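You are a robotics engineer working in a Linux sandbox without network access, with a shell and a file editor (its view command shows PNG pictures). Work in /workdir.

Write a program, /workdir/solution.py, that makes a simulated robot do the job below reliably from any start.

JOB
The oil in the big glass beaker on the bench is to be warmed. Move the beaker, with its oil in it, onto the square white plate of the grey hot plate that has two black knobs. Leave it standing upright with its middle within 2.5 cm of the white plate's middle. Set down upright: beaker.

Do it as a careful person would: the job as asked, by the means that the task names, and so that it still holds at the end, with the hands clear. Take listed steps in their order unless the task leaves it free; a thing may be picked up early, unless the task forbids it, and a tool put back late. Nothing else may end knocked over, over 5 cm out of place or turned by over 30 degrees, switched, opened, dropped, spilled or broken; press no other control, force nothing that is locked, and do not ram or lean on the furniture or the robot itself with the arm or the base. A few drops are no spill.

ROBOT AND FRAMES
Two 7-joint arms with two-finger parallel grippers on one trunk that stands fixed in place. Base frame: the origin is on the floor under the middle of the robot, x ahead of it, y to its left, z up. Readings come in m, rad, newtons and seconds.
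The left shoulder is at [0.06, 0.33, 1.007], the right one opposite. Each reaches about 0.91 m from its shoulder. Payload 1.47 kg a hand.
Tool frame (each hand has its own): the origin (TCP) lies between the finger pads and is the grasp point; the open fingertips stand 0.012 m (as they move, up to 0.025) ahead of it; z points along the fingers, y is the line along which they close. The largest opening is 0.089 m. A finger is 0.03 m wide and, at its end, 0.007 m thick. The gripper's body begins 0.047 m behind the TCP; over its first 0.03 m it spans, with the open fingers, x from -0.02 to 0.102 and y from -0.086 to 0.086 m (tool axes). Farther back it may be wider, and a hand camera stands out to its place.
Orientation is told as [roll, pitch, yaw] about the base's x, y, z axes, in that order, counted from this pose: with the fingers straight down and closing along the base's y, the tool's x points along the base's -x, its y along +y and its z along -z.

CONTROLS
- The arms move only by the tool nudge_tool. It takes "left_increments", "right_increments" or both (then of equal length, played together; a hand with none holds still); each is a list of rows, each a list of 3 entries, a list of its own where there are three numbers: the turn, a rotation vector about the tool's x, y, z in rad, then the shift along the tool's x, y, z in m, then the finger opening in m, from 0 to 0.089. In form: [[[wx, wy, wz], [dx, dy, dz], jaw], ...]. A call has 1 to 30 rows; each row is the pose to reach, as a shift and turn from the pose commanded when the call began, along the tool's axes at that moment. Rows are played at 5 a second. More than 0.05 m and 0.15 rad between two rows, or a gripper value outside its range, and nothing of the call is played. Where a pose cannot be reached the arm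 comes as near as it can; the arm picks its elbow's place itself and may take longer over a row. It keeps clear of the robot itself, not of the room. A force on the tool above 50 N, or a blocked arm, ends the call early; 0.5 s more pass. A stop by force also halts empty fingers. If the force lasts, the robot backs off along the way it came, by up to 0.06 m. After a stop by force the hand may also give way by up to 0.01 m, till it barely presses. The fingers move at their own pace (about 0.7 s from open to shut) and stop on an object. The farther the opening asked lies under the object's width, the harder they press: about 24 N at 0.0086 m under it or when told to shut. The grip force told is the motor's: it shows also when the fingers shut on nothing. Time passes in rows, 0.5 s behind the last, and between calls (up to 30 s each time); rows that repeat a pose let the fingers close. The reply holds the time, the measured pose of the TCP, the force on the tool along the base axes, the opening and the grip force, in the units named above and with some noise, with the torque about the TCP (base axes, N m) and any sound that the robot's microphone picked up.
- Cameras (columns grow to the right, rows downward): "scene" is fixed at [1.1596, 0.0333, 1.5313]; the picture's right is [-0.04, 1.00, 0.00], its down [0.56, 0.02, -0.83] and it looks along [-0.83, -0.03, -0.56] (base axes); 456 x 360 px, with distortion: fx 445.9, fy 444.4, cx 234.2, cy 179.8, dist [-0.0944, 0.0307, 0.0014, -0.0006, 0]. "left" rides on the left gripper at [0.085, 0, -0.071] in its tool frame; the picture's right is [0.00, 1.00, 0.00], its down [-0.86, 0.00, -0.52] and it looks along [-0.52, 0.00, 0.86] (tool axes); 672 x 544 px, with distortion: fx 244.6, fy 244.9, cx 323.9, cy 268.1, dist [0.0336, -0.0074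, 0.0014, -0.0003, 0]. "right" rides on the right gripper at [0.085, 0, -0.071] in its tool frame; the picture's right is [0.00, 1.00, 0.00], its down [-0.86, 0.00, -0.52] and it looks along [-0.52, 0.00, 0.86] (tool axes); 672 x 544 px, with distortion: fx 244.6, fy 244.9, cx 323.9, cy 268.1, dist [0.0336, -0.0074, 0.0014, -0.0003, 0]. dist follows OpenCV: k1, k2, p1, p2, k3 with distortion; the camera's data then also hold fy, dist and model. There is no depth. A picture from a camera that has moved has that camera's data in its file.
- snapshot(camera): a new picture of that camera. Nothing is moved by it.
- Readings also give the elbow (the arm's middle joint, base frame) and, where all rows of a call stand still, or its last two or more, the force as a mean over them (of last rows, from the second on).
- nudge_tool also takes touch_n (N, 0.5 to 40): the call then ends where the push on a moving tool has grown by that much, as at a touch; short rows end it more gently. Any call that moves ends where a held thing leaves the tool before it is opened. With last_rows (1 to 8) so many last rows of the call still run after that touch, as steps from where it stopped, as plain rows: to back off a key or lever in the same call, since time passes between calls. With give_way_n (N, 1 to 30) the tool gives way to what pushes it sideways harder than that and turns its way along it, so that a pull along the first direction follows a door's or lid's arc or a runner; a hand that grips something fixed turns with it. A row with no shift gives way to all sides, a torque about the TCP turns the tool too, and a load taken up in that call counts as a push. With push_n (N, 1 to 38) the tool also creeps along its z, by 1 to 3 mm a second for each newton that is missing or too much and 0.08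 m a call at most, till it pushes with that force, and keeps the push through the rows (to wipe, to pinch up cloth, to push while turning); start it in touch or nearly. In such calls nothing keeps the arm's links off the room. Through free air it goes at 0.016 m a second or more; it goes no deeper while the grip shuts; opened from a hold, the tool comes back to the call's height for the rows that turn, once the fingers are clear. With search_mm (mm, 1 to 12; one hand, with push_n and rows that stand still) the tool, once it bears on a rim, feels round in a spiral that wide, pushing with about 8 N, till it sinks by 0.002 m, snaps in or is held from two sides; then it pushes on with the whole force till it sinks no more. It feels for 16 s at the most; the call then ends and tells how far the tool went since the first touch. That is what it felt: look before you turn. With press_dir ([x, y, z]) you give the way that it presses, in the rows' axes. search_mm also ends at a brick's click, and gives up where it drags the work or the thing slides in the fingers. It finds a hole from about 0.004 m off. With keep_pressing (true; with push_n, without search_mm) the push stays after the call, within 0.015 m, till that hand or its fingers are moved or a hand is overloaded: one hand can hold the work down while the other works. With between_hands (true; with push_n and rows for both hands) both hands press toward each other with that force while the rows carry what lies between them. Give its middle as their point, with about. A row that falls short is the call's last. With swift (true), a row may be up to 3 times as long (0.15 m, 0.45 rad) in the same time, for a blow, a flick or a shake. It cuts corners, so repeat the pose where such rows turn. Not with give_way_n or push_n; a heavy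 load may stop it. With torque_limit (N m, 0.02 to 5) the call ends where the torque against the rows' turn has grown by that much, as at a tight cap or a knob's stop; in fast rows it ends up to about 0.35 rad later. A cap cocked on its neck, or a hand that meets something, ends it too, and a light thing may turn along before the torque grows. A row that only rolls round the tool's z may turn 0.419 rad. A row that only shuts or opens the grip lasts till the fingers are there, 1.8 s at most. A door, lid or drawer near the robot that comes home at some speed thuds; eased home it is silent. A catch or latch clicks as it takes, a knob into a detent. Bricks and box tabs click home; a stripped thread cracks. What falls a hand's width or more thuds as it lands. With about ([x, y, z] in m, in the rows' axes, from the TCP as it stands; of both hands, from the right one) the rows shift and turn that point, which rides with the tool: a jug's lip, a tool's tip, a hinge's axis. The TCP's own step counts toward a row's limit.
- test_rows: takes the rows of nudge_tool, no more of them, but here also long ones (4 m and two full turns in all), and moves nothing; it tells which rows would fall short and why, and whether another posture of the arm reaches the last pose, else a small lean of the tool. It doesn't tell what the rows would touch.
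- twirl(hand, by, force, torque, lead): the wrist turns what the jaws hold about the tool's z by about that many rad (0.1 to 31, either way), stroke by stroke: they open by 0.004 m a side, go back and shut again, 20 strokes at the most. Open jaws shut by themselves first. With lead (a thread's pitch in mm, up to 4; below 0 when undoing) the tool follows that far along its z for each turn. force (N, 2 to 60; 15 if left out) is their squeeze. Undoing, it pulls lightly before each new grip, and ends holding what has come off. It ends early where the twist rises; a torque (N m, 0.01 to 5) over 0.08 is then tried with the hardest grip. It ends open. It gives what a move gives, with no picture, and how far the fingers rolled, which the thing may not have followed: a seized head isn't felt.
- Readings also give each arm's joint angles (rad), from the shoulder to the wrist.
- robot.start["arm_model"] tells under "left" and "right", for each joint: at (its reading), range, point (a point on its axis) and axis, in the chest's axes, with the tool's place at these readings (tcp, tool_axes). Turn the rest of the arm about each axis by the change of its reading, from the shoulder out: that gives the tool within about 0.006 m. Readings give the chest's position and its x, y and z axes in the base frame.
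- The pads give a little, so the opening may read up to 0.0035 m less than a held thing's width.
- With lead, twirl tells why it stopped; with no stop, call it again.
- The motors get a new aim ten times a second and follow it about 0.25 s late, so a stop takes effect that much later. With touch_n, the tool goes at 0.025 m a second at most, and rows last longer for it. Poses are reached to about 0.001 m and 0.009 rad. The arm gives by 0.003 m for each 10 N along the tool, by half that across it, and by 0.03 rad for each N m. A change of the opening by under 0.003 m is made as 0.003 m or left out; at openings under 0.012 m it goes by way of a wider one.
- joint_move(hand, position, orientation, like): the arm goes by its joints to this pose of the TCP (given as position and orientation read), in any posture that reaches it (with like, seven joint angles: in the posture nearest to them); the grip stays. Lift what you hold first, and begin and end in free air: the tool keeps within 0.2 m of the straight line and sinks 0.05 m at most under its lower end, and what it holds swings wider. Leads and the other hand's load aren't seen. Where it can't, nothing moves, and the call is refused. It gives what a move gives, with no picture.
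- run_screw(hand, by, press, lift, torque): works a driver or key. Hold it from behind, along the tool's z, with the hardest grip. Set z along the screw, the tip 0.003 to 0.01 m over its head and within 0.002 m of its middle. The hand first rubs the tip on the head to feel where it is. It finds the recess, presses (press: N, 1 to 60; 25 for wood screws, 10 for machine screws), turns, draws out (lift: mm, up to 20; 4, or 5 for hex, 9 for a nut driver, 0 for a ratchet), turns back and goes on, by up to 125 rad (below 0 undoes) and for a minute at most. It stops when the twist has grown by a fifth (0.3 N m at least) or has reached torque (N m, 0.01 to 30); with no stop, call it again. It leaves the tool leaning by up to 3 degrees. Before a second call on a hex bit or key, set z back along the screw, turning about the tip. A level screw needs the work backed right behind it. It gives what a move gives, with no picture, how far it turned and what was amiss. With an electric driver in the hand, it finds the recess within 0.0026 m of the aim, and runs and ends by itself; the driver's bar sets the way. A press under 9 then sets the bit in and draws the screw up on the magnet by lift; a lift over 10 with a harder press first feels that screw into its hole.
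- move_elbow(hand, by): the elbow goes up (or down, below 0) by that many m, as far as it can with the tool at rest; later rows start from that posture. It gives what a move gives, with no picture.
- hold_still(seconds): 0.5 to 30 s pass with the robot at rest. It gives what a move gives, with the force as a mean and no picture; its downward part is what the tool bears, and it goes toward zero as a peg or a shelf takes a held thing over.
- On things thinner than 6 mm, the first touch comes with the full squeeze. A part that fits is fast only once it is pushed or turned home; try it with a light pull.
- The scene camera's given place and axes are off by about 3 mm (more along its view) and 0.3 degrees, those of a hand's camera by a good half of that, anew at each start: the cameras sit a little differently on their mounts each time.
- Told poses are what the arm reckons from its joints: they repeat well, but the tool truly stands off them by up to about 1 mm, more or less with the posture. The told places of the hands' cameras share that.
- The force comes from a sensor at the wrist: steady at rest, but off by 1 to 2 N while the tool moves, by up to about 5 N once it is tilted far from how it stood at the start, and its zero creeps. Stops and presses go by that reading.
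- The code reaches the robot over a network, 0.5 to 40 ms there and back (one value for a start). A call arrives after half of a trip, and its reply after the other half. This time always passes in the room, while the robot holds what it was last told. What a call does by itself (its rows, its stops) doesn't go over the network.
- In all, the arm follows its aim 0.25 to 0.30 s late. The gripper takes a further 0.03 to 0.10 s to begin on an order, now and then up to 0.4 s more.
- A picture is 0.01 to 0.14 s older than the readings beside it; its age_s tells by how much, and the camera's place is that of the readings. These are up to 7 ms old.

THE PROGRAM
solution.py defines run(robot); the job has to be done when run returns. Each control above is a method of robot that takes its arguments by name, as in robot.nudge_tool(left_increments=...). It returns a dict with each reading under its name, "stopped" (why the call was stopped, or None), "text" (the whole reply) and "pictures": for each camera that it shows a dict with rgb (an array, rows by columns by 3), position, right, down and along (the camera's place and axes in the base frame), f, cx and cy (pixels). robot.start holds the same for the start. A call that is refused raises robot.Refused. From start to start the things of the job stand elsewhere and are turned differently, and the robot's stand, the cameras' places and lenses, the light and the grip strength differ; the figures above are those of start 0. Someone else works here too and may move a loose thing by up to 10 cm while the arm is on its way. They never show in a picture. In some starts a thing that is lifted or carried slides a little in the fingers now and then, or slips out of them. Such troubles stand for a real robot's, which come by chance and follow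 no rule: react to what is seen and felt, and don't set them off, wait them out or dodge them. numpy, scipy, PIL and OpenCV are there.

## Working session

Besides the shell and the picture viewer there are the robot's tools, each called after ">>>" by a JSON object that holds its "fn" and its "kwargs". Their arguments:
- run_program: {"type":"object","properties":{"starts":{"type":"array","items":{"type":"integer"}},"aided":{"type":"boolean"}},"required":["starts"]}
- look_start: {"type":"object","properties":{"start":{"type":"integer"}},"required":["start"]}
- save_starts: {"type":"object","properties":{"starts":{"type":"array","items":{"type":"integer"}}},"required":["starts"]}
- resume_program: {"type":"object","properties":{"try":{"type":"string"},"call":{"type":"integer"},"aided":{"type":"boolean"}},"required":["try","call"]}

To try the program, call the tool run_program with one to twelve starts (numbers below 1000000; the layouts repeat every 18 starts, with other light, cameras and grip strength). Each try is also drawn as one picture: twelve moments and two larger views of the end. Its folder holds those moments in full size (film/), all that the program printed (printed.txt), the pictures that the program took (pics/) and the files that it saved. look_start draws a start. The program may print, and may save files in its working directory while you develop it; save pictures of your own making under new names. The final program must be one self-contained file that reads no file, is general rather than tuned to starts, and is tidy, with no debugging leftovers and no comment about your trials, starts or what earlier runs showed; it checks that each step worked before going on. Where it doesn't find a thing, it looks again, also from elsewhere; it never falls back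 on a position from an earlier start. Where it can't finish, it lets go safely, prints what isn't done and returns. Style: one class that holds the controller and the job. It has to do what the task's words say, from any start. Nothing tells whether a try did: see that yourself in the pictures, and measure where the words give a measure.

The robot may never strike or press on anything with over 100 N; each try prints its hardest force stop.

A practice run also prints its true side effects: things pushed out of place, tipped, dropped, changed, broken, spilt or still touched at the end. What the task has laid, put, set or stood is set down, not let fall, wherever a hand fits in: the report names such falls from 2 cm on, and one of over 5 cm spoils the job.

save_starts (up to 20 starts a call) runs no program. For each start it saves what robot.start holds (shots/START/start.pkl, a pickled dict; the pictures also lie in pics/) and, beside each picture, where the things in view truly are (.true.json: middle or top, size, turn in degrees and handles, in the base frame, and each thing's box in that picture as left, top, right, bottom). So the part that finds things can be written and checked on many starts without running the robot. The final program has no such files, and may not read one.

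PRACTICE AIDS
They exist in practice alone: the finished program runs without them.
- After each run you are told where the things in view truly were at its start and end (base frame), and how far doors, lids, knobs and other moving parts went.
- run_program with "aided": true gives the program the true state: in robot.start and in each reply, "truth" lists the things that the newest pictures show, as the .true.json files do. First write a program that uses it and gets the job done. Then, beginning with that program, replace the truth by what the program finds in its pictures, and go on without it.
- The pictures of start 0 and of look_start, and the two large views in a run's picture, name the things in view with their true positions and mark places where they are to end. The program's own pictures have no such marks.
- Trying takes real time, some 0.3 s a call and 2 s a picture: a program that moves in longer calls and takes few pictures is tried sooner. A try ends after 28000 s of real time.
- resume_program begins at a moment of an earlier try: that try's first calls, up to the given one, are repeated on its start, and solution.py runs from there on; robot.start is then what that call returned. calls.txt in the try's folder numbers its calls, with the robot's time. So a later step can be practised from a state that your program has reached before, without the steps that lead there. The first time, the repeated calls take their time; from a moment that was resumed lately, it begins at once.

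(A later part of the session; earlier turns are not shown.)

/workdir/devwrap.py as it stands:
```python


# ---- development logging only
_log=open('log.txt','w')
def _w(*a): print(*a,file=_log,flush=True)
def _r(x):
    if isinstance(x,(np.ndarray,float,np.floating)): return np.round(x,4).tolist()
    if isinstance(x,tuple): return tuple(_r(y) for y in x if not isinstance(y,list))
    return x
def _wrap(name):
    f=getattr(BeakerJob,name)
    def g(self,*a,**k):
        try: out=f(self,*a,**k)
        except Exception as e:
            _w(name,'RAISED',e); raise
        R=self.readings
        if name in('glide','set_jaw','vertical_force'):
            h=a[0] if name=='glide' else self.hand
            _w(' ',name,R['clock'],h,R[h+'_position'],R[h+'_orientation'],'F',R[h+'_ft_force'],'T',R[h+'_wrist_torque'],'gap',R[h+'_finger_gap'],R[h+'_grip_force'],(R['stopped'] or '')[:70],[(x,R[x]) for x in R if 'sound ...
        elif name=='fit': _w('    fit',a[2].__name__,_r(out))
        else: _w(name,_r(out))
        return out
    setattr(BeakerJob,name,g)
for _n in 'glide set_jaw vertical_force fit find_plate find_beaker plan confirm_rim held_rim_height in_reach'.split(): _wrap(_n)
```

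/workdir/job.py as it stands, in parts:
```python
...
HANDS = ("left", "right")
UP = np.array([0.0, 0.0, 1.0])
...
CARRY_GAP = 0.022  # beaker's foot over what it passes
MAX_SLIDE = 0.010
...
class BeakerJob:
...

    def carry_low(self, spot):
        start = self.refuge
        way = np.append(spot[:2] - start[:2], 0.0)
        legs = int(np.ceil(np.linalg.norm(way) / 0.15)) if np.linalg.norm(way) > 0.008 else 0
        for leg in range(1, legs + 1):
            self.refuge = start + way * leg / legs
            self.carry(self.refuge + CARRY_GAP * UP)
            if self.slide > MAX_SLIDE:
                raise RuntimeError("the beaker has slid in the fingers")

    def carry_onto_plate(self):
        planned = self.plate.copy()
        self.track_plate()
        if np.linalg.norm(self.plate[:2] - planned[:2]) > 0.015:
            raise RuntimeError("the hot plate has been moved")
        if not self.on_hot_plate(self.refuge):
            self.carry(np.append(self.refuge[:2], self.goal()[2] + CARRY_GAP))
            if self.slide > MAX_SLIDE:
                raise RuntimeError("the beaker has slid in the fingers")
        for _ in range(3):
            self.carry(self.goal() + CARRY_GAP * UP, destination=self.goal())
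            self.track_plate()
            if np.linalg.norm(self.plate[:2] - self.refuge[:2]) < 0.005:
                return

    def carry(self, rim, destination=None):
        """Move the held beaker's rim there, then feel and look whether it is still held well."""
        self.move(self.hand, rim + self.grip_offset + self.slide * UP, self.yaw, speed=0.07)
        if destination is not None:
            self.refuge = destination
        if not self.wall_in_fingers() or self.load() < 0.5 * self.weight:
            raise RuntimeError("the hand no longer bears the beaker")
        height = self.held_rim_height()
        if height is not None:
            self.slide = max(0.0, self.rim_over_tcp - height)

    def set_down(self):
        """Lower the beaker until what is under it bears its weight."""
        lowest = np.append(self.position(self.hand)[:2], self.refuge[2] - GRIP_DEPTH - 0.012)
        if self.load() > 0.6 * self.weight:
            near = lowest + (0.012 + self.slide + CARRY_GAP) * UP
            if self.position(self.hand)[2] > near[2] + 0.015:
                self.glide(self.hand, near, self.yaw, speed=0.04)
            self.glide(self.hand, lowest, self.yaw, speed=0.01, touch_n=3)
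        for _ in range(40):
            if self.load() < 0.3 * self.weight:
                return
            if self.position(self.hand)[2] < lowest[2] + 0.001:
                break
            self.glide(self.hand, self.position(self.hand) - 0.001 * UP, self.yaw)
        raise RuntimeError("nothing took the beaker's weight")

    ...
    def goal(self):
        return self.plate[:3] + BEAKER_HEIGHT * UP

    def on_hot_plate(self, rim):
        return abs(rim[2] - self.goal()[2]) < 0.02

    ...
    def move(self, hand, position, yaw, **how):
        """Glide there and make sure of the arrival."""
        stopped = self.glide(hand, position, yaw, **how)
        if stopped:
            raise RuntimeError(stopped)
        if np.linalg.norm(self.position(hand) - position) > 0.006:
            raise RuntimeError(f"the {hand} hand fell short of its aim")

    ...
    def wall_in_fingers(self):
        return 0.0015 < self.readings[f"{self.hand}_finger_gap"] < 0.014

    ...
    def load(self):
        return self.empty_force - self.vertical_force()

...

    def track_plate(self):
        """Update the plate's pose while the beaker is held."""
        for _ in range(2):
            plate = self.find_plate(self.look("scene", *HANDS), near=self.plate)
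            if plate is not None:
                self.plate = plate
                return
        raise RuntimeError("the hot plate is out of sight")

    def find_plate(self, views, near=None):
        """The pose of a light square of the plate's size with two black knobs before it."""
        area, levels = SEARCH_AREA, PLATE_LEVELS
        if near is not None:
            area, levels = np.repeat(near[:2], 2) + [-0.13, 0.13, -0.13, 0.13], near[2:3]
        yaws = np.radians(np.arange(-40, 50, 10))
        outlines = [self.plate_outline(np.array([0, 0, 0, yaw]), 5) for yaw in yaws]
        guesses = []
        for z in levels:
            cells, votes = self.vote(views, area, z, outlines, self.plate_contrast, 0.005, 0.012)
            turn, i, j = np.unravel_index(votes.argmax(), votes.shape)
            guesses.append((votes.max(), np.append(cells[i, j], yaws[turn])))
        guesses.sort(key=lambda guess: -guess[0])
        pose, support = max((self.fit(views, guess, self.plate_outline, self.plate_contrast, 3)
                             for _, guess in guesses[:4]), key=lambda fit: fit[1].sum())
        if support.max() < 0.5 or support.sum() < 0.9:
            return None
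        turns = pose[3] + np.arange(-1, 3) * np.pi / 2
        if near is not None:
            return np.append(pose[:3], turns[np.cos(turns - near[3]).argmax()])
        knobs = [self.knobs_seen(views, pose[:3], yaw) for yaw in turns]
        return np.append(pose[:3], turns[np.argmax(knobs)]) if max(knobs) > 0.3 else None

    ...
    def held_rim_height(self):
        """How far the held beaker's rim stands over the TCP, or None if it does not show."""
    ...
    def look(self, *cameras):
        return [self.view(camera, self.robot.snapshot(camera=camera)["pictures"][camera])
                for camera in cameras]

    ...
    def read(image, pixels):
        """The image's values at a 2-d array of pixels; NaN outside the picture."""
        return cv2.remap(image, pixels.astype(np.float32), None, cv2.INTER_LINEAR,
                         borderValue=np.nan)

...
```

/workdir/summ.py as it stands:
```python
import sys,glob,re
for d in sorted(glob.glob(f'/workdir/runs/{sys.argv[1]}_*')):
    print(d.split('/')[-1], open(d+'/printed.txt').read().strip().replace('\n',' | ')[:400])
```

```bash
cd /workdir && for s in 1 2 4 12; do echo == $s; grep -B1 -E "^find_plate" runs/006_start$s/log.txt | grep -v "^--" | cut -c1-130 | paste - - | sed 's/\(0\.[0-9][0-9][0-9][0-9]\)[0-9]*/\1/g'; done; cat shots/4/*scene.true.json 2>/dev/null | head -c 2500; ls shots/4 pics | head -20
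```

```text
== 1
    fit plate_outline ([0.5878, -0.1991, 0.9355, 0.0039], [0.6218, 0.5, 0.3982])	find_plate [0.5583, -0.1994, 0.961, 0.0019]
    fit plate_outline ([0.5592, -0.1998, 0.9587, -0.0019], [0.5, 0.5515, 1.0])	find_plate [0.5592, -0.1998, 0.9587, -0.0019]
    fit plate_outline ([0.5602, -0.2044, 0.9554, -0.0036], [0.9822, 0.1937, 0.4598])	find_plate [0.5602, -0.2044, 0.9554, -0.0036]
    fit plate_outline ([0.5593, -0.1978, 0.9597, -0.0014], [0.4185, 0.5407, 0.8145])	find_plate [0.5593, -0.1978, 0.9597, -0.0014]
    fit plate_outline ([0.5595, -0.1977, 0.9598, -0.0003], [0.4616, 0.5360, 0.8018])	find_plate [0.5595, -0.1977, 0.9598, -0.0003]
    fit plate_outline ([0.5583, -0.1996, 0.9588, -0.0007], [0.4844, 0.4920, 0.9422])	find_plate [0.5583, -0.1996, 0.9588, -0.0007]
== 2
    fit plate_outline ([0.5233, -0.4702, 0.9072, 0.0477], [0.3264, 0.7540, 0.7069])	find_plate [0.6593, -0.1037, 0.9608, -0.0018]
    fit plate_outline ([0.6579, -0.1031, 0.9622, -0.0029], [0.4052, 0.9643, 1.0])	find_plate [0.6579, -0.1031, 0.9622, -0.0029]
    fit plate_outline ([0.6582, -0.1033, 0.9617, -0.003], [0.4523, 0.9803, 1.0])	find_plate [0.6582, -0.1033, 0.9617, -0.003]
    fit plate_outline ([0.6614, -0.1135, 0.955, 0.0004], [0.5478, 0.3145, 0.1669])	find_plate [0.6614, -0.1135, 0.955, 0.0004]
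    fit plate_outline ([0.6586, -0.1004, 0.9608, -0.0014], [0.5291, 0.7415, 0.7421])	find_plate [0.6586, -0.1004, 0.9608, -0.0014]
    fit plate_outline ([0.6587, -0.1008, 0.9607, -0.0027], [0.5440, 0.7405, 0.7584])	find_plate [0.6587, -0.1008, 0.9607, -0.0027]
    fit plate_outline ([0.6589, -0.1029, 0.9607, -0.0016], [0.5332, 0.7867, 0.9003])	find_plate [0.6589, -0.1029, 0.9607, -0.0016]
== 4
    fit plate_outline ([0.5564, -0.1515, 0.961, -0.0108], [0.7872, 1.0, 0.7314])	find_plate [0.5564, -0.1515, 0.961, -0.0108]
    fit plate_outline ([0.5595, -0.1522, 0.9574, -0.0037], [0.25, 0.7188, 1.0])	find_plate [0.5595, -0.1522, 0.9574, -0.0037]
    fit plate_outline ([0.5595, -0.1523, 0.9573, -0.0016], [0.25, 0.7031, 1.0])	find_plate [0.5595, -0.1523, 0.9573, -0.0016]
    fit plate_outline ([0.5594, -0.1525, 0.957, -0.011], [0.2472, 0.3125, 0.4018])	find_plate None
    fit plate_outline ([0.5595, -0.1527, 0.957, -0.0091], [0.25, 0.3125, 0.4014])	find_plate None
    fit plate_outline ([0.5598, -0.1522, 0.9574, -0.0006], [0.25, 0.7031, 1.0])	find_plate [0.5598, -0.1522, 0.9574, -0.0006]
    fit plate_outline ([0.5587, -0.1502, 0.9581, -0.0089], [0.1909, 0.2885, 0.3675])	find_plate None
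    fit plate_outline ([0.5587, -0.15, 0.9583, -0.0088], [0.1815, 0.2879, 0.3725])	find_plate None
    fit plate_outline ([0.5594, -0.1522, 0.9574, -0.0025], [0.25, 0.7031, 1.0])	find_plate [0.5594, -0.1522, 0.9574, -0.0025]
    fit plate_outline ([0.5594, -0.1523, 0.9574, -0.0024], [0.2547, 0.7031, 1.0])	find_plate [0.5594, -0.1523, 0.9574, -0.0024]
    fit plate_outline ([0.5586, -0.1502, 0.9584, -0.0082], [0.1905, 0.2570, 0.3438])	find_plate None
    fit plate_outline ([0.5584, -0.1513, 0.9583, -0.0146], [0.2396, 0.2578, 0.3594])	find_plate None
    fit plate_outline ([0.5594, -0.152, 0.9575, -0.0022], [0.25, 0.7031, 1.0])	find_plate [0.5594, -0.152, 0.9575, -0.0022]
    fit plate_outline ([0.5583, -0.1542, 0.9644, 0.0002], [0.9164, 0.1719, 0.2921])	find_plate [0.5583, -0.1542, 0.9644, 0.0002]
    fit plate_outline ([0.5599, -0.1518, 0.9552, -0.0026], [0.1928, 0.6133, 0.8022])	find_plate [0.5599, -0.1518, 0.9552, -0.0026]
    fit plate_outline ([0.5594, -0.1522, 0.9568, -0.0031], [0.2781, 0.6101, 0.9326])	find_plate [0.5594, -0.1522, 0.9568, -0.0031]
== 12
    fit plate_outline ([0.5806, -0.1635, 0.9044, 0.0129], [0.5, 0.3890, 0.3914])	find_plate [0.6096, -0.151, 0.9572, -0.0015]
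    fit plate_outline ([0.6075, -0.1501, 0.9595, -0.0042], [0.4936, 0.7434, 1.0])	find_plate [0.6075, -0.1501, 0.9595, -0.0042]
    fit plate_outline ([0.6072, -0.15, 0.9591, -0.004], [0.4909, 0.7565, 1.0])	find_plate [0.6072, -0.15, 0.9591, -0.004]
    fit plate_outline ([0.6139, -0.1519, 0.9568, -0.0249], [0.9728, 0.2720, 0.1699])	find_plate [0.6139, -0.1519, 0.9568, -0.0249]
    fit plate_outline ([0.6113, -0.1497, 0.9587, -0.0014], [0.9233, 0.6442, 0.7005])	find_plate [0.6113, -0.1497, 0.9587, -0.0014]
    fit plate_outline ([0.6083, -0.1502, 0.9585, -0.0023], [0.5609, 0.6377, 0.8844])	find_plate [0.6083, -0.1502, 0.9585, -0.0023]
pics:

shots/4:
pics
start.pkl
```

View /workdir/m_scene0.png

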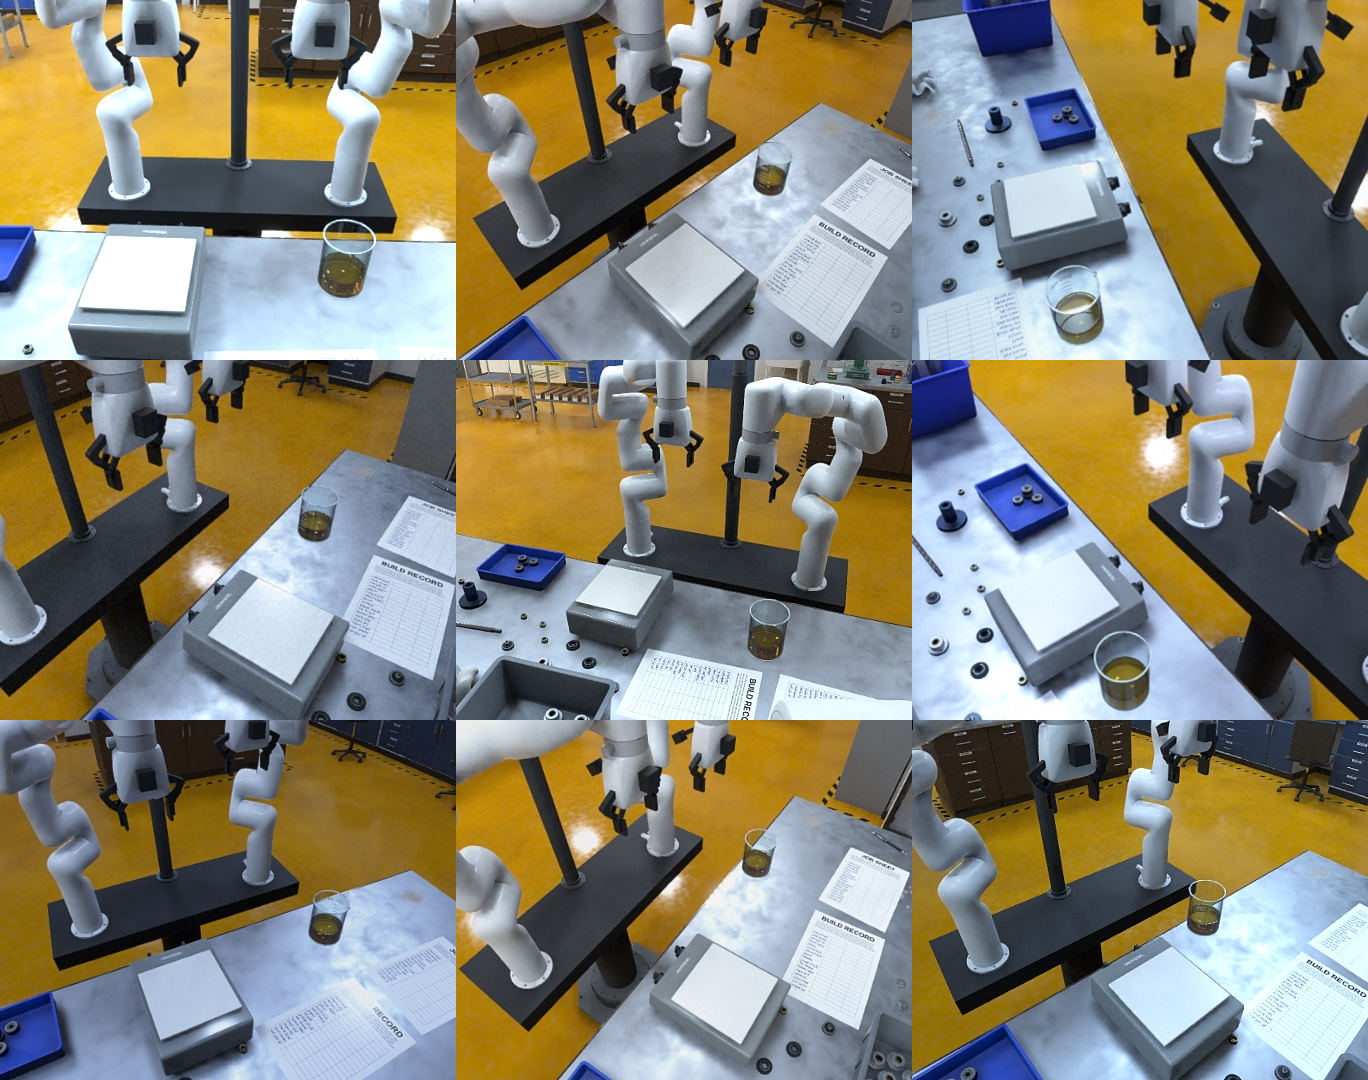

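```bash
cd /workdir && python3 - <<'EOF'
s=open('job.py').read()
old=s[s.index('    def carry_low(self, spot):'):s.index('    def set_down(self):')]
new='''    def carry_low(self, spot):
        start = self.refuge
        way = np.append(spot[:2] - start[:2], 0.0)
        legs = int(np.ceil(np.linalg.norm(way) / 0.15)) if np.linalg.norm(way) > 0.008 else 0
        for leg in range(1, legs + 1):
            plate = self.spot_plate()
            if plate is not None and np.linalg.norm(plate[:2] - self.plate[:2]) > 0.025:
                self.plate = plate
                raise RuntimeError("the hot plate has been moved")
            self.refuge = start + way * leg / legs
            self.carry(self.refuge + CARRY_GAP * UP)
            self.check_slide()

    def carry_onto_plate(self):
        """Rise beside the hot plate, cross over, and centre on the plate as seen from above."""
        if not self.on_hot_plate(self.refuge):
            self.carry(np.append(self.refuge[:2], self.goal()[2] + CARRY_GAP))
            self.check_slide()
        for _ in range(4):
            aim = self.goal()
            self.carry(aim + CARRY_GAP * UP)
            plate = self.spot_plate()
            if plate is not None:
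                self.plate = plate
                if np.linalg.norm(plate[:2] - aim[:2]) < 0.006:
                    self.refuge = aim
                    return
        raise RuntimeError("the white plate is not seen under the beaker")

    def carry(self, rim):
        """Move the held beaker's rim there, then feel and look whether it is still held well."""
        self.move(self.hand, rim + self.grip_offset + self.slide * UP, self.yaw, speed=0.07)
        if not self.wall_in_fingers() or self.load() < 0.5 * self.weight:
            raise RuntimeError("the hand no longer bears the beaker")
        height = self.held_rim_height()
        if height is not None:
            self.slide = max(0.0, self.rim_over_tcp - height)

    def check_slide(self):
        if self.slide > MAX_SLIDE:
            raise RuntimeError("the beaker has slid in the fingers")

'''
s=s.replace(old,new)
old=s[s.index('    def track_plate(self):'):s.index('    def find_plate(self, views, near=None):')]
new='''    def spot_plate(self):
        """The plate's pose near where it last was, or None if too little of it shows from here."""
        return self.find_plate(self.look("scene", *HANDS), near=self.plate)

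'''
s=s.replace(old,new)
s=s.replace('''        if near is not None:
            return np.append(pose[:3], turns[np.cos(turns - near[3]).argmax()])
''','''        if near is not None:
            yaw = turns[np.cos(turns - near[3]).argmax()]
            return np.append(pose[:3], yaw) if abs(pose[2] - near[2]) < 0.015 else None
''')
open('job.py','w').write(s)
EOF
cat job.py devwrap.py > solution.py; python3 -c "import solution"; rm -f log.txt
```

```text
(no output)
```

>>> {"fn": "run_program", "kwargs": {"starts": [108,109,110,111,112,113,114,115,116]}}

```text
start 108: the program ran to its end; ended at 82 s after 77 calls; force stops 0; side effects: none; picture: runs/007_start108/film.png
truly, at the start (base frame, m): beaker middle [0.532, 0.225, 0.923], turned 175.0 degrees; plate top [0.61, -0.15, 0.96], turned -90.0 degrees; stirrer plate stir dial middle [0.453, -0.195, 0.91], turned to 0.0 degrees (shut 0.0, open 180.0); stirrer plate heat dial middle [0.453, -0.105, 0.91], turned to 270.0 degrees (shut 270.0, open 0.0); stirrer plate middle [0.595, -0.15, 0.91], turned -90.0 degrees
truly, at the end (base frame, m): beaker middle [0.606, -0.15, 1.023], turned 173.0 degrees; plate top [0.61, -0.15, 0.96], turned -90.0 degrees; stirrer plate heat dial middle [0.453, -0.105, 0.91], turned to 270.0 degrees (shut 270.0, open 0.0); stirrer plate stir dial middle [0.453, -0.195, 0.91], turned to 0.0 degrees (shut 0.0, open 180.0); stirrer plate middle [0.595, -0.15, 0.91], turned -90.0 degrees; spacer middle [0.74, -0.08, 0.866], turned 23.0 degrees; oil seal middle [0.76, -0.22, 0.865], turned -102.0 degrees; lock nut middle [0.72, -0.34, 0.864], turned -42.0 degrees
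truly, parts that move: stirrer plate stir dial turns from 0 (shut) to 180 (open) degrees: 0 at the start, 0 to 0 on the way, 0 at the end; stirrer plate heat dial turns from 270 (shut) to 0 (open) degrees: 270 at the start, 270 to 270 on the way, 270 at the end
Done: the beaker stands 2 mm from the plate's middle.

start 109: the program ran to its end; ended at 52 s after 52 calls; force stops 0; side effects: none; picture: runs/007_start109/film.png
truly, at the start (base frame, m): beaker middle [0.482, 0.212, 0.923], turned 15.0 degrees; plate top [0.56, -0.2, 0.96], turned -90.0 degrees; stirrer plate heat dial middle [0.403, -0.155, 0.91], turned to 270.0 degrees (shut 270.0, open 0.0); stirrer plate stir dial middle [0.403, -0.245, 0.91], turned to 0.0 degrees (shut 0.0, open 180.0)
truly, at the end (base frame, m): beaker middle [0.559, -0.202, 1.023], turned 12.0 degrees; plate top [0.56, -0.2, 0.96], turned -90.0 degrees; stirrer plate stir dial middle [0.403, -0.245, 0.91], turned to 0.0 degrees (shut 0.0, open 180.0); stirrer plate heat dial middle [0.403, -0.155, 0.91], turned to 270.0 degrees (shut 270.0, open 0.0); stirrer plate middle [0.544, -0.2, 0.91], turned -90.0 degrees; spacer middle [0.69, -0.13, 0.866], turned 23.0 degrees; oil seal middle [0.71, -0.27, 0.865], turned -102.0 degrees; lock nut middle [0.67, -0.39, 0.864], turned -42.0 degrees
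truly, parts that move: stirrer plate heat dial turns from 270 (shut) to 0 (open) degrees: 270 at the start, 270 to 270 on the way, 270 at the end; stirrer plate stir dial turns from 0 (shut) to 180 (open) degrees: 0 at the start, 0 to 0 on the way, 0 at the end
Done: the beaker stands 2 mm from the plate's middle.

start 110: the program ran to its end; ended at 88 s after 73 calls; force stops 0; side effects: none; picture: runs/007_start110/film.png
truly, at the start (base frame, m): beaker middle [0.658, 0.16, 0.923], turned 21.0 degrees; plate top [0.66, -0.1, 0.96], turned -90.0 degrees; stirrer plate stir dial middle [0.503, -0.145, 0.91], turned to 0.0 degrees (shut 0.0, open 180.0); stirrer plate heat dial middle [0.503, -0.055, 0.91], turned to 270.0 degrees (shut 270.0, open 0.0); stirrer plate middle [0.644, -0.1, 0.91], turned -90.0 degrees
truly, at the end (base frame, m): beaker middle [0.656, -0.1, 1.023], turned 28.0 degrees; plate top [0.66, -0.1, 0.96], turned -90.0 degrees; stirrer plate heat dial middle [0.503, -0.055, 0.91], turned to 270.0 degrees (shut 270.0, open 0.0); stirrer plate stir dial middle [0.503, -0.145, 0.91], turned to 0.0 degrees (shut 0.0, open 180.0); stirrer plate middle [0.644, -0.1, 0.91], turned -90.0 degrees; spacer middle [0.79, -0.03, 0.866], turned 23.0 degrees; oil seal middle [0.81, -0.17, 0.865], turned -102.0 degrees; lock nut middle [0.77, -0.29, 0.864], turned -42.0 degrees
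truly, parts that move: stirrer plate stir dial turns from 0 (shut) to 180 (open) degrees: 0 at the start, 0 to 0 on the way, 0 at the end; stirrer plate heat dial turns from 270 (shut) to 0 (open) degrees: 270 at the start, 270 to 270 on the way, 270 at the end
Done: the beaker stands 6 mm from the plate's middle.

start 111: the program ran to its end; ended at 88 s after 79 calls; force stops 0; side effects: none; picture: runs/007_start111/film.png
truly, at the start (base frame, m): beaker middle [0.564, 0.305, 0.923], turned -16.0 degrees; plate top [0.66, -0.1, 0.96], turned -90.0 degrees; stirrer plate heat dial middle [0.503, -0.055, 0.91], turned to 270.0 degrees (shut 270.0, open 0.0); stirrer plate stir dial middle [0.503, -0.145, 0.91], turned to 0.0 degrees (shut 0.0, open 180.0)
truly, at the end (base frame, m): beaker middle [0.653, -0.103, 1.023], turned -18.0 degrees; plate top [0.66, -0.1, 0.96], turned -90.0 degrees; stirrer plate heat dial middle [0.503, -0.055, 0.91], turned to 270.0 degrees (shut 270.0, open 0.0); stirrer plate stir dial middle [0.503, -0.145, 0.91], turned to 0.0 degrees (shut 0.0, open 180.0); stirrer plate middle [0.644, -0.1, 0.91], turned -90.0 degrees; spacer middle [0.79, -0.03, 0.866], turned 23.0 degrees; oil seal middle [0.81, -0.17, 0.865], turned -102.0 degrees; lock nut middle [0.77, -0.29, 0.864], turned -42.0 degrees
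truly, parts that move: stirrer plate heat dial turns from 270 (shut) to 0 (open) degrees: 270 at the start, 270 to 270 on the way, 270 at the end; stirrer plate stir dial turns from 0 (shut) to 180 (open) degrees: 0 at the start, 0 to 0 on the way, 0 at the end
Done: the beaker stands 10 mm from the plate's middle.

start 112: the program ran to its end; ended at 86 s after 79 calls; force stops 0; side effects: none; picture: runs/007_start112/film.png
truly, at the start (base frame, m): beaker middle [0.556, 0.253, 0.923], turned -5.0 degrees; plate top [0.56, -0.15, 0.96], turned -90.0 degrees; stirrer plate heat dial middle [0.403, -0.105, 0.91], turned to 270.0 degrees (shut 270.0, open 0.0); stirrer plate stir dial middle [0.403, -0.195, 0.91], turned to 0.0 degrees (shut 0.0, open 180.0); stirrer plate middle [0.545, -0.15, 0.91], turned -90.0 degrees
truly, at the end (base frame, m): beaker middle [0.558, -0.152, 1.023], turned 3.0 degrees; plate top [0.56, -0.15, 0.96], turned -90.0 degrees; stirrer plate stir dial middle [0.403, -0.195, 0.91], turned to 0.0 degrees (shut 0.0, open 180.0); stirrer plate heat dial middle [0.403, -0.105, 0.91], turned to 270.0 degrees (shut 270.0, open 0.0); stirrer plate middle [0.545, -0.15, 0.91], turned -90.0 degrees; spacer middle [0.69, -0.08, 0.866], turned 23.0 degrees; oil seal middle [0.71, -0.22, 0.865], turned -102.0 degrees; lock nut middle [0.67, -0.34, 0.864], turned -42.0 degrees
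truly, parts that move: stirrer plate heat dial turns from 270 (shut) to 0 (open) degrees: 270 at the start, 270 to 270 on the way, 270 at the end; stirrer plate stir dial turns from 0 (shut) to 180 (open) degrees: 0 at the start, 0 to 0 on the way, 0 at the end
Done: the beaker stands 5 mm from the plate's middle.

start 113: the program ran to its end; ended at 41 s after 38 calls; force stops 0; side effects: none; picture: runs/007_start113/film.png
truly, at the start (base frame, m): beaker middle [0.586, 0.045, 0.923], turned 92.0 degrees; plate top [0.61, -0.15, 0.96], turned -90.0 degrees; stirrer plate stir dial middle [0.453, -0.195, 0.91], turned to 0.0 degrees (shut 0.0, open 180.0); stirrer plate heat dial middle [0.453, -0.105, 0.91], turned to 270.0 degrees (shut 270.0, open 0.0); stirrer plate middle [0.595, -0.15, 0.91], turned -90.0 degrees
truly, at the end (base frame, m): beaker middle [0.606, -0.151, 1.023], turned 96.0 degrees; plate top [0.61, -0.15, 0.96], turned -90.0 degrees; stirrer plate heat dial middle [0.453, -0.105, 0.91], turned to 270.0 degrees (shut 270.0, open 0.0); stirrer plate stir dial middle [0.453, -0.195, 0.91], turned to 0.0 degrees (shut 0.0, open 180.0); stirrer plate middle [0.595, -0.15, 0.91], turned -90.0 degrees; spacer middle [0.74, -0.08, 0.866], turned 23.0 degrees; oil seal middle [0.76, -0.22, 0.865], turned -102.0 degrees; lock nut middle [0.72, -0.34, 0.864], turned -42.0 degrees
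truly, parts that move: stirrer plate stir dial turns from 0 (shut) to 180 (open) degrees: 0 at the start, 0 to 0 on the way, 0 at the end; stirrer plate heat dial turns from 270 (shut) to 0 (open) degrees: 270 at the start, 270 to 270 on the way, 270 at the end
Done: the beaker stands 7 mm from the plate's middle.

start 114: the program ran to its end; ended at 86 s after 79 calls; force stops 0; side effects: none; picture: runs/007_start114/film.png
truly, at the start (base frame, m): beaker middle [0.529, 0.287, 0.923], turned -147.0 degrees; plate top [0.61, -0.15, 0.96], turned -90.0 degrees; stirrer plate heat dial middle [0.453, -0.105, 0.91], turned to 270.0 degrees (shut 270.0, open 0.0); stirrer plate stir dial middle [0.453, -0.195, 0.91], turned to 0.0 degrees (shut 0.0, open 180.0); stirrer plate middle [0.594, -0.15, 0.91], turned -90.0 degrees
truly, at the end (base frame, m): beaker middle [0.609, -0.149, 1.023], turned -146.0 degrees; plate top [0.61, -0.15, 0.96], turned -90.0 degrees; stirrer plate heat dial middle [0.453, -0.105, 0.91], turned to 270.0 degrees (shut 270.0, open 0.0); stirrer plate stir dial middle [0.453, -0.195, 0.91], turned to 0.0 degrees (shut 0.0, open 180.0); stirrer plate middle [0.594, -0.15, 0.91], turned -90.0 degrees; spacer middle [0.74, -0.08, 0.866], turned 23.0 degrees; oil seal middle [0.76, -0.22, 0.865], turned -102.0 degrees; lock nut middle [0.72, -0.34, 0.864], turned -42.0 degrees
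truly, parts that move: stirrer plate heat dial turns from 270 (shut) to 0 (open) degrees: 270 at the start, 270 to 270 on the way, 270 at the end; stirrer plate stir dial turns from 0 (shut) to 180 (open) degrees: 0 at the start, 0 to 0 on the way, 0 at the end
Done: the beaker stands 5 mm from the plate's middle.

start 115: the program ran to its end; ended at 92 s after 81 calls; force stops 0; side effects: none; picture: runs/007_start115/film.png
truly, at the start (base frame, m): beaker middle [0.458, 0.315, 0.923], turned 172.0 degrees; plate top [0.61, -0.15, 0.96], turned -90.0 degrees; stirrer plate heat dial middle [0.453, -0.105, 0.91], turned to 270.0 degrees (shut 270.0, open 0.0); stirrer plate stir dial middle [0.453, -0.195, 0.91], turned to 0.0 degrees (shut 0.0, open 180.0); stirrer plate middle [0.594, -0.15, 0.91], turned -90.0 degrees
truly, at the end (base frame, m): beaker middle [0.609, -0.152, 1.023], turned 173.0 degrees; plate top [0.61, -0.15, 0.96], turned -90.0 degrees; stirrer plate stir dial middle [0.453, -0.195, 0.91], turned to 0.0 degrees (shut 0.0, open 180.0); stirrer plate heat dial middle [0.453, -0.105, 0.91], turned to 270.0 degrees (shut 270.0, open 0.0); stirrer plate middle [0.594, -0.15, 0.91], turned -90.0 degrees; spacer middle [0.74, -0.08, 0.866], turned 23.0 degrees; oil seal middle [0.76, -0.22, 0.865], turned -102.0 degrees; lock nut middle [0.72, -0.34, 0.864], turned -42.0 degrees
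truly, parts that move: stirrer plate heat dial turns from 270 (shut) to 0 (open) degrees: 270 at the start, 270 to 270 on the way, 270 at the end; stirrer plate stir dial turns from 0 (shut) to 180 (open) degrees: 0 at the start, 0 to 0 on the way, 0 at the end
Done: the beaker stands 2 mm from the plate's middle.

start 116: the program ran to its end; ended at 44 s after 44 calls; force stops 0; side effects: none; picture: runs/007_start116/film.png
truly, at the start (base frame, m): beaker middle [0.447, 0.181, 0.923], turned 40.0 degrees; plate top [0.61, -0.1, 0.96], turned -90.0 degrees; stirrer plate heat dial middle [0.453, -0.055, 0.91], turned to 270.0 degrees (shut 270.0, open 0.0); stirrer plate stir dial middle [0.453, -0.145, 0.91], turned to 0.0 degrees (shut 0.0, open 180.0); stirrer plate middle [0.595, -0.1, 0.91], turned -90.0 degrees
truly, at the end (base frame, m): beaker middle [0.609, -0.102, 1.023], turned 41.0 degrees; plate top [0.61, -0.1, 0.96], turned -90.0 degrees; stirrer plate stir dial middle [0.453, -0.145, 0.91], turned to 0.0 degrees (shut 0.0, open 180.0); stirrer plate heat dial middle [0.453, -0.055, 0.91], turned to 270.0 degrees (shut 270.0, open 0.0); stirrer plate middle [0.595, -0.1, 0.91], turned -90.0 degrees; spacer middle [0.74, -0.03, 0.866], turned 23.0 degrees; oil seal middle [0.76, -0.17, 0.865], turned -102.0 degrees; lock nut middle [0.72, -0.29, 0.864], turned -42.0 degrees
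truly, parts that move: stirrer plate heat dial turns from 270 (shut) to 0 (open) degrees: 270 at the start, 270 to 270 on the way, 270 at the end; stirrer plate stir dial turns from 0 (shut) to 180 (open) degrees: 0 at the start, 0 to 0 on the way, 0 at the end
Done: the beaker stands 2 mm from the plate's middle.
```

```bash
cd /workdir && ls runs | tail -12 && python3 summ.py 007 && for d in runs/007_*; do echo "$d $(grep held_rim $d/log.txt | awk '{print $2}' | tr '\n' ' ')"; done; diff <(cat job.py devwrap.py) solution.py && echo same
```

```text
006_start12
006_start2
006_start4
007_start108
007_start109
007_start110
007_start111
007_start112
007_start113
007_start114
007_start115
007_start116
007_start108 Done: the beaker stands 2 mm from the plate's middle.
007_start109 Done: the beaker stands 2 mm from the plate's middle.
007_start110 Done: the beaker stands 6 mm from the plate's middle.
007_start111 Done: the beaker stands 10 mm from the plate's middle.
007_start112 Done: the beaker stands 5 mm from the plate's middle.
007_start113 Done: the beaker stands 7 mm from the plate's middle.
007_start114 Done: the beaker stands 5 mm from the plate's middle.
007_start115 Done: the beaker stands 2 mm from the plate's middle.
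007_start116 Done: the beaker stands 2 mm from the plate's middle.
runs/007_start108 0.0178 0.0193 0.0199 0.0185 0.0193 0.0194 
runs/007_start109 0.0183 0.0183 0.0189 0.0217 0.0186 
runs/007_start110 0.0192 0.0213 0.016 0.0178 0.0189 
runs/007_start111 0.0192 0.0185 0.0169 0.018 0.0178 0.0185 
runs/007_start112 0.0181 0.0151 0.0122 0.0184 0.0159 0.0165 
runs/007_start113 0.0184 0.0186 0.0191 
runs/007_start114 0.0184 0.0186 0.0187 0.0189 0.0189 0.0192 
runs/007_start115 0.0144 0.0185 0.0178 0.0177 0.0179 0.0181 
runs/007_start116 0.0158 0.0176 0.0175 0.0176 
same
```

>>> {"fn": "run_program", "kwargs": {"starts": [117,118,119,120,121,122,123,124,125]}}

```text
start 117: the program ran to its end; ended at 50 s after 48 calls; force stops 0; side effects: none; picture: runs/008_start117/film.png
truly, at the start (base frame, m): beaker middle [0.56, 0.12, 0.923], turned -52.0 degrees; plate top [0.56, -0.1, 0.96], turned -90.0 degrees; stirrer plate stir dial middle [0.403, -0.145, 0.91], turned to 0.0 degrees (shut 0.0, open 180.0); stirrer plate heat dial middle [0.403, -0.055, 0.91], turned to 270.0 degrees (shut 270.0, open 0.0); stirrer plate middle [0.544, -0.1, 0.91], turned -90.0 degrees
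truly, at the end (base frame, m): beaker middle [0.558, -0.101, 1.023], turned -50.0 degrees; plate top [0.56, -0.1, 0.96], turned -90.0 degrees; stirrer plate heat dial middle [0.403, -0.055, 0.91], turned to 270.0 degrees (shut 270.0, open 0.0); stirrer plate stir dial middle [0.403, -0.145, 0.91], turned to 0.0 degrees (shut 0.0, open 180.0); stirrer plate middle [0.544, -0.1, 0.91], turned -90.0 degrees; spacer middle [0.69, -0.03, 0.866], turned 23.0 degrees; lock nut middle [0.67, -0.29, 0.864], turned -42.0 degrees
truly, parts that move: stirrer plate stir dial turns from 0 (shut) to 180 (open) degrees: 0 at the start, 0 to 0 on the way, 0 at the end; stirrer plate heat dial turns from 270 (shut) to 0 (open) degrees: 270 at the start, 270 to 270 on the way, 270 at the end
Done: the beaker stands 3 mm from the plate's middle.

start 118: the program ran to its end; ended at 86 s after 79 calls; force stops 0; side effects: none; picture: runs/008_start118/film.png
truly, at the start (base frame, m): beaker middle [0.542, 0.323, 0.923], turned -154.0 degrees; plate top [0.56, -0.15, 0.96], turned -90.0 degrees; stirrer plate heat dial middle [0.403, -0.105, 0.91], turned to 270.0 degrees (shut 270.0, open 0.0); stirrer plate stir dial middle [0.403, -0.195, 0.91], turned to 0.0 degrees (shut 0.0, open 180.0); stirrer plate middle [0.544, -0.15, 0.91], turned -90.0 degrees
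truly, at the end (base frame, m): beaker middle [0.557, -0.15, 1.023], turned -153.0 degrees; plate top [0.56, -0.15, 0.96], turned -90.0 degrees; stirrer plate heat dial middle [0.403, -0.105, 0.91], turned to 270.0 degrees (shut 270.0, open 0.0); stirrer plate stir dial middle [0.403, -0.195, 0.91], turned to 0.0 degrees (shut 0.0, open 180.0); stirrer plate middle [0.544, -0.15, 0.91], turned -90.0 degrees; spacer middle [0.69, -0.08, 0.866], turned 23.0 degrees; oil seal middle [0.71, -0.22, 0.865], turned -102.0 degrees; lock nut middle [0.67, -0.34, 0.864], turned -42.0 degrees
truly, parts that move: stirrer plate heat dial turns from 270 (shut) to 0 (open) degrees: 270 at the start, 270 to 270 on the way, 270 at the end; stirrer plate stir dial turns from 0 (shut) to 180 (open) degrees: 0 at the start, 0 to 0 on the way, 0 at the end
Done: the beaker stands 2 mm from the plate's middle.

start 119: the program ran to its end; ended at 86 s after 77 calls; force stops 0; side effects: none; picture: runs/008_start119/film.png
truly, at the start (base frame, m): beaker middle [0.544, 0.22, 0.923], turned 160.0 degrees; plate top [0.61, -0.2, 0.96], turned -90.0 degrees; stirrer plate heat dial middle [0.453, -0.155, 0.91], turned to 270.0 degrees (shut 270.0, open 0.0); stirrer plate stir dial middle [0.453, -0.245, 0.91], turned to 0.0 degrees (shut 0.0, open 180.0); stirrer plate middle [0.595, -0.2, 0.91], turned -90.0 degrees
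truly, at the end (base frame, m): beaker middle [0.606, -0.201, 1.023], turned 158.0 degrees; plate top [0.61, -0.2, 0.96], turned -90.0 degrees; stirrer plate heat dial middle [0.453, -0.155, 0.91], turned to 270.0 degrees (shut 270.0, open 0.0); stirrer plate stir dial middle [0.453, -0.245, 0.91], turned to 0.0 degrees (shut 0.0, open 180.0); stirrer plate middle [0.595, -0.2, 0.91], turned -90.0 degrees; spacer middle [0.74, -0.13, 0.866], turned 23.0 degrees; oil seal middle [0.76, -0.27, 0.865], turned -102.0 degrees; lock nut middle [0.72, -0.39, 0.864], turned -42.0 degrees
truly, parts that move: stirrer plate heat dial turns from 270 (shut) to 0 (open) degrees: 270 at the start, 270 to 270 on the way, 270 at the end; stirrer plate stir dial turns from 0 (shut) to 180 (open) degrees: 0 at the start, 0 to 0 on the way, 0 at the end
Done: the beaker stands 7 mm from the plate's middle.

start 120: the program ran to its end; ended at 83 s after 73 calls; force stops 0; side effects: none; picture: runs/008_start120/film.png
truly, at the start (base frame, m): beaker middle [0.603, 0.134, 0.923], turned -179.0 degrees; plate top [0.61, -0.15, 0.96], turned -90.0 degrees; stirrer plate heat dial middle [0.453, -0.105, 0.91], turned to 270.0 degrees (shut 270.0, open 0.0); stirrer plate stir dial middle [0.453, -0.195, 0.91], turned to 0.0 degrees (shut 0.0, open 180.0)
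truly, at the end (base frame, m): beaker middle [0.605, -0.153, 1.023], turned 180.0 degrees; plate top [0.61, -0.15, 0.96], turned -90.0 degrees; stirrer plate stir dial middle [0.453, -0.195, 0.91], turned to 0.0 degrees (shut 0.0, open 180.0); stirrer plate heat dial middle [0.453, -0.105, 0.91], turned to 270.0 degrees (shut 270.0, open 0.0); stirrer plate middle [0.594, -0.15, 0.91], turned -90.0 degrees; spacer middle [0.74, -0.08, 0.866], turned 23.0 degrees; oil seal middle [0.76, -0.22, 0.865], turned -102.0 degrees; lock nut middle [0.72, -0.34, 0.864], turned -42.0 degrees
truly, parts that move: stirrer plate heat dial turns from 270 (shut) to 0 (open) degrees: 270 at the start, 270 to 270 on the way, 270 at the end; stirrer plate stir dial turns from 0 (shut) to 180 (open) degrees: 0 at the start, 0 to 0 on the way, 0 at the end
Done: the beaker stands 7 mm from the plate's middle.

start 121: the program ran to its end; ended at 47 s after 46 calls; force stops 0; side effects: none; picture: runs/008_start121/film.png
truly, at the start (base frame, m): beaker middle [0.578, 0.094, 0.923], turned 49.0 degrees; plate top [0.66, -0.2, 0.96], turned -90.0 degrees; stirrer plate heat dial middle [0.503, -0.155, 0.91], turned to 270.0 degrees (shut 270.0, open 0.0); stirrer plate stir dial middle [0.503, -0.245, 0.91], turned to 0.0 degrees (shut 0.0, open 180.0); stirrer plate middle [0.645, -0.2, 0.91], turned -90.0 degrees
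truly, at the end (base frame, m): beaker middle [0.659, -0.201, 1.023], turned 50.0 degrees; plate top [0.66, -0.2, 0.96], turned -90.0 degrees; stirrer plate heat dial middle [0.503, -0.155, 0.91], turned to 270.0 degrees (shut 270.0, open 0.0); stirrer plate stir dial middle [0.503, -0.245, 0.91], turned to 0.0 degrees (shut 0.0, open 180.0); stirrer plate middle [0.645, -0.2, 0.91], turned -90.0 degrees; spacer middle [0.79, -0.13, 0.866], turned 23.0 degrees; oil seal middle [0.81, -0.27, 0.865], turned -102.0 degrees; lock nut middle [0.77, -0.39, 0.864], turned -42.0 degrees
truly, parts that move: stirrer plate heat dial turns from 270 (shut) to 0 (open) degrees: 270 at the start, 270 to 270 on the way, 270 at the end; stirrer plate stir dial turns from 0 (shut) to 180 (open) degrees: 0 at the start, 0 to 0 on the way, 0 at the end
Done: the beaker stands 1 mm from the plate's middle.

start 122: the program ran to its end; ended at 46 s after 44 calls; force stops 0; side effects: none; picture: runs/008_start122/film.png
truly, at the start (base frame, m): beaker middle [0.47, 0.172, 0.923], turned -179.0 degrees; plate top [0.61, -0.1, 0.96], turned -90.0 degrees; stirrer plate stir dial middle [0.453, -0.145, 0.91], turned to 0.0 degrees (shut 0.0, open 180.0); stirrer plate heat dial middle [0.453, -0.055, 0.91], turned to 270.0 degrees (shut 270.0, open 0.0); stirrer plate middle [0.594, -0.1, 0.91], turned -90.0 degrees
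truly, at the end (base frame, m): beaker middle [0.606, -0.098, 1.023], turned -179.0 degrees; plate top [0.61, -0.1, 0.96], turned -90.0 degrees; stirrer plate heat dial middle [0.453, -0.055, 0.91], turned to 270.0 degrees (shut 270.0, open 0.0); stirrer plate stir dial middle [0.453, -0.145, 0.91], turned to 0.0 degrees (shut 0.0, open 180.0); stirrer plate middle [0.594, -0.1, 0.91], turned -90.0 degrees; spacer middle [0.74, -0.03, 0.866], turned 23.0 degrees; oil seal middle [0.76, -0.17, 0.865], turned -102.0 degrees; lock nut middle [0.72, -0.29, 0.864], turned -42.0 degrees
truly, parts that move: stirrer plate stir dial turns from 0 (shut) to 180 (open) degrees: 0 at the start, 0 to 0 on the way, 0 at the end; stirrer plate heat dial turns from 270 (shut) to 0 (open) degrees: 270 at the start, 270 to 270 on the way, 270 at the end
Done: the beaker stands 7 mm from the plate's middle.

start 123: the program ran to its end; ended at 42 s after 38 calls; force stops 0; side effects: none; picture: runs/008_start123/film.png
truly, at the start (base frame, m): beaker middle [0.561, 0.094, 0.923], turned 20.0 degrees; plate top [0.61, -0.1, 0.96], turned -90.0 degrees; stirrer plate stir dial middle [0.453, -0.145, 0.91], turned to 0.0 degrees (shut 0.0, open 180.0); stirrer plate heat dial middle [0.453, -0.055, 0.91], turned to 270.0 degrees (shut 270.0, open 0.0); stirrer plate middle [0.594, -0.1, 0.91], turned -90.0 degrees
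truly, at the end (base frame, m): beaker middle [0.609, -0.102, 1.023], turned 19.0 degrees; plate top [0.61, -0.1, 0.96], turned -90.0 degrees; stirrer plate stir dial middle [0.453, -0.145, 0.91], turned to 0.0 degrees (shut 0.0, open 180.0); stirrer plate heat dial middle [0.453, -0.055, 0.91], turned to 270.0 degrees (shut 270.0, open 0.0); stirrer plate middle [0.594, -0.1, 0.91], turned -90.0 degrees; spacer middle [0.74, -0.03, 0.866], turned 23.0 degrees; oil seal middle [0.76, -0.17, 0.865], turned -102.0 degrees; lock nut middle [0.72, -0.29, 0.864], turned -42.0 degrees
truly, parts that move: stirrer plate stir dial turns from 0 (shut) to 180 (open) degrees: 0 at the start, 0 to 0 on the way, 0 at the end; stirrer plate heat dial turns from 270 (shut) to 0 (open) degrees: 270 at the start, 270 to 270 on the way, 270 at the end
Done: the beaker stands 2 mm from the plate's middle.

start 124: the program ran to its end; ended at 43 s after 38 calls; force stops 0; side effects: none; picture: runs/008_start124/film.png
truly, at the start (base frame, m): beaker middle [0.526, 0.124, 0.923], turned 179.0 degrees; plate top [0.61, -0.1, 0.96], turned -90.0 degrees; stirrer plate stir dial middle [0.453, -0.145, 0.91], turned to 0.0 degrees (shut 0.0, open 180.0); stirrer plate heat dial middle [0.453, -0.055, 0.91], turned to 270.0 degrees (shut 270.0, open 0.0); stirrer plate middle [0.594, -0.1, 0.91], turned -90.0 degrees
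truly, at the end (base frame, m): beaker middle [0.605, -0.098, 1.023], turned -179.0 degrees; plate top [0.61, -0.1, 0.96], turned -90.0 degrees; stirrer plate heat dial middle [0.453, -0.055, 0.91], turned to 270.0 degrees (shut 270.0, open 0.0); stirrer plate stir dial middle [0.453, -0.145, 0.91], turned to 0.0 degrees (shut 0.0, open 180.0); stirrer plate middle [0.594, -0.1, 0.91], turned -90.0 degrees; spacer middle [0.74, -0.03, 0.866], turned 23.0 degrees; oil seal middle [0.76, -0.17, 0.865], turned -102.0 degrees; lock nut middle [0.72, -0.29, 0.864], turned -42.0 degrees
truly, parts that move: stirrer plate stir dial turns from 0 (shut) to 180 (open) degrees: 0 at the start, 0 to 0 on the way, 0 at the end; stirrer plate heat dial turns from 270 (shut) to 0 (open) degrees: 270 at the start, 270 to 270 on the way, 270 at the end
Done: the beaker stands 5 mm from the plate's middle.

start 125: the program ran to its end; ended at 48 s after 44 calls; force stops 0; side effects: none; picture: runs/008_start125/film.png
truly, at the start (base frame, m): beaker middle [0.493, 0.107, 0.923], turned -102.0 degrees; plate top [0.66, -0.15, 0.96], turned -90.0 degrees; stirrer plate heat dial middle [0.503, -0.105, 0.91], turned to 270.0 degrees (shut 270.0, open 0.0); stirrer plate stir dial middle [0.503, -0.195, 0.91], turned to 0.0 degrees (shut 0.0, open 180.0)
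truly, at the end (base frame, m): beaker middle [0.661, -0.153, 1.023], turned -106.0 degrees; plate top [0.66, -0.15, 0.96], turned -90.0 degrees; stirrer plate stir dial middle [0.503, -0.195, 0.91], turned to 0.0 degrees (shut 0.0, open 180.0); stirrer plate heat dial middle [0.503, -0.105, 0.91], turned to 270.0 degrees (shut 270.0, open 0.0); stirrer plate middle [0.644, -0.15, 0.91], turned -90.0 degrees; spacer middle [0.79, -0.08, 0.866], turned 23.0 degrees; oil seal middle [0.81, -0.22, 0.865], turned -102.0 degrees; lock nut middle [0.77, -0.34, 0.864], turned -42.0 degrees
truly, parts that move: stirrer plate heat dial turns from 270 (shut) to 0 (open) degrees: 270 at the start, 270 to 270 on the way, 270 at the end; stirrer plate stir dial turns from 0 (shut) to 180 (open) degrees: 0 at the start, 0 to 0 on the way, 0 at the end
Done: the beaker stands 3 mm from the plate's middle.
```

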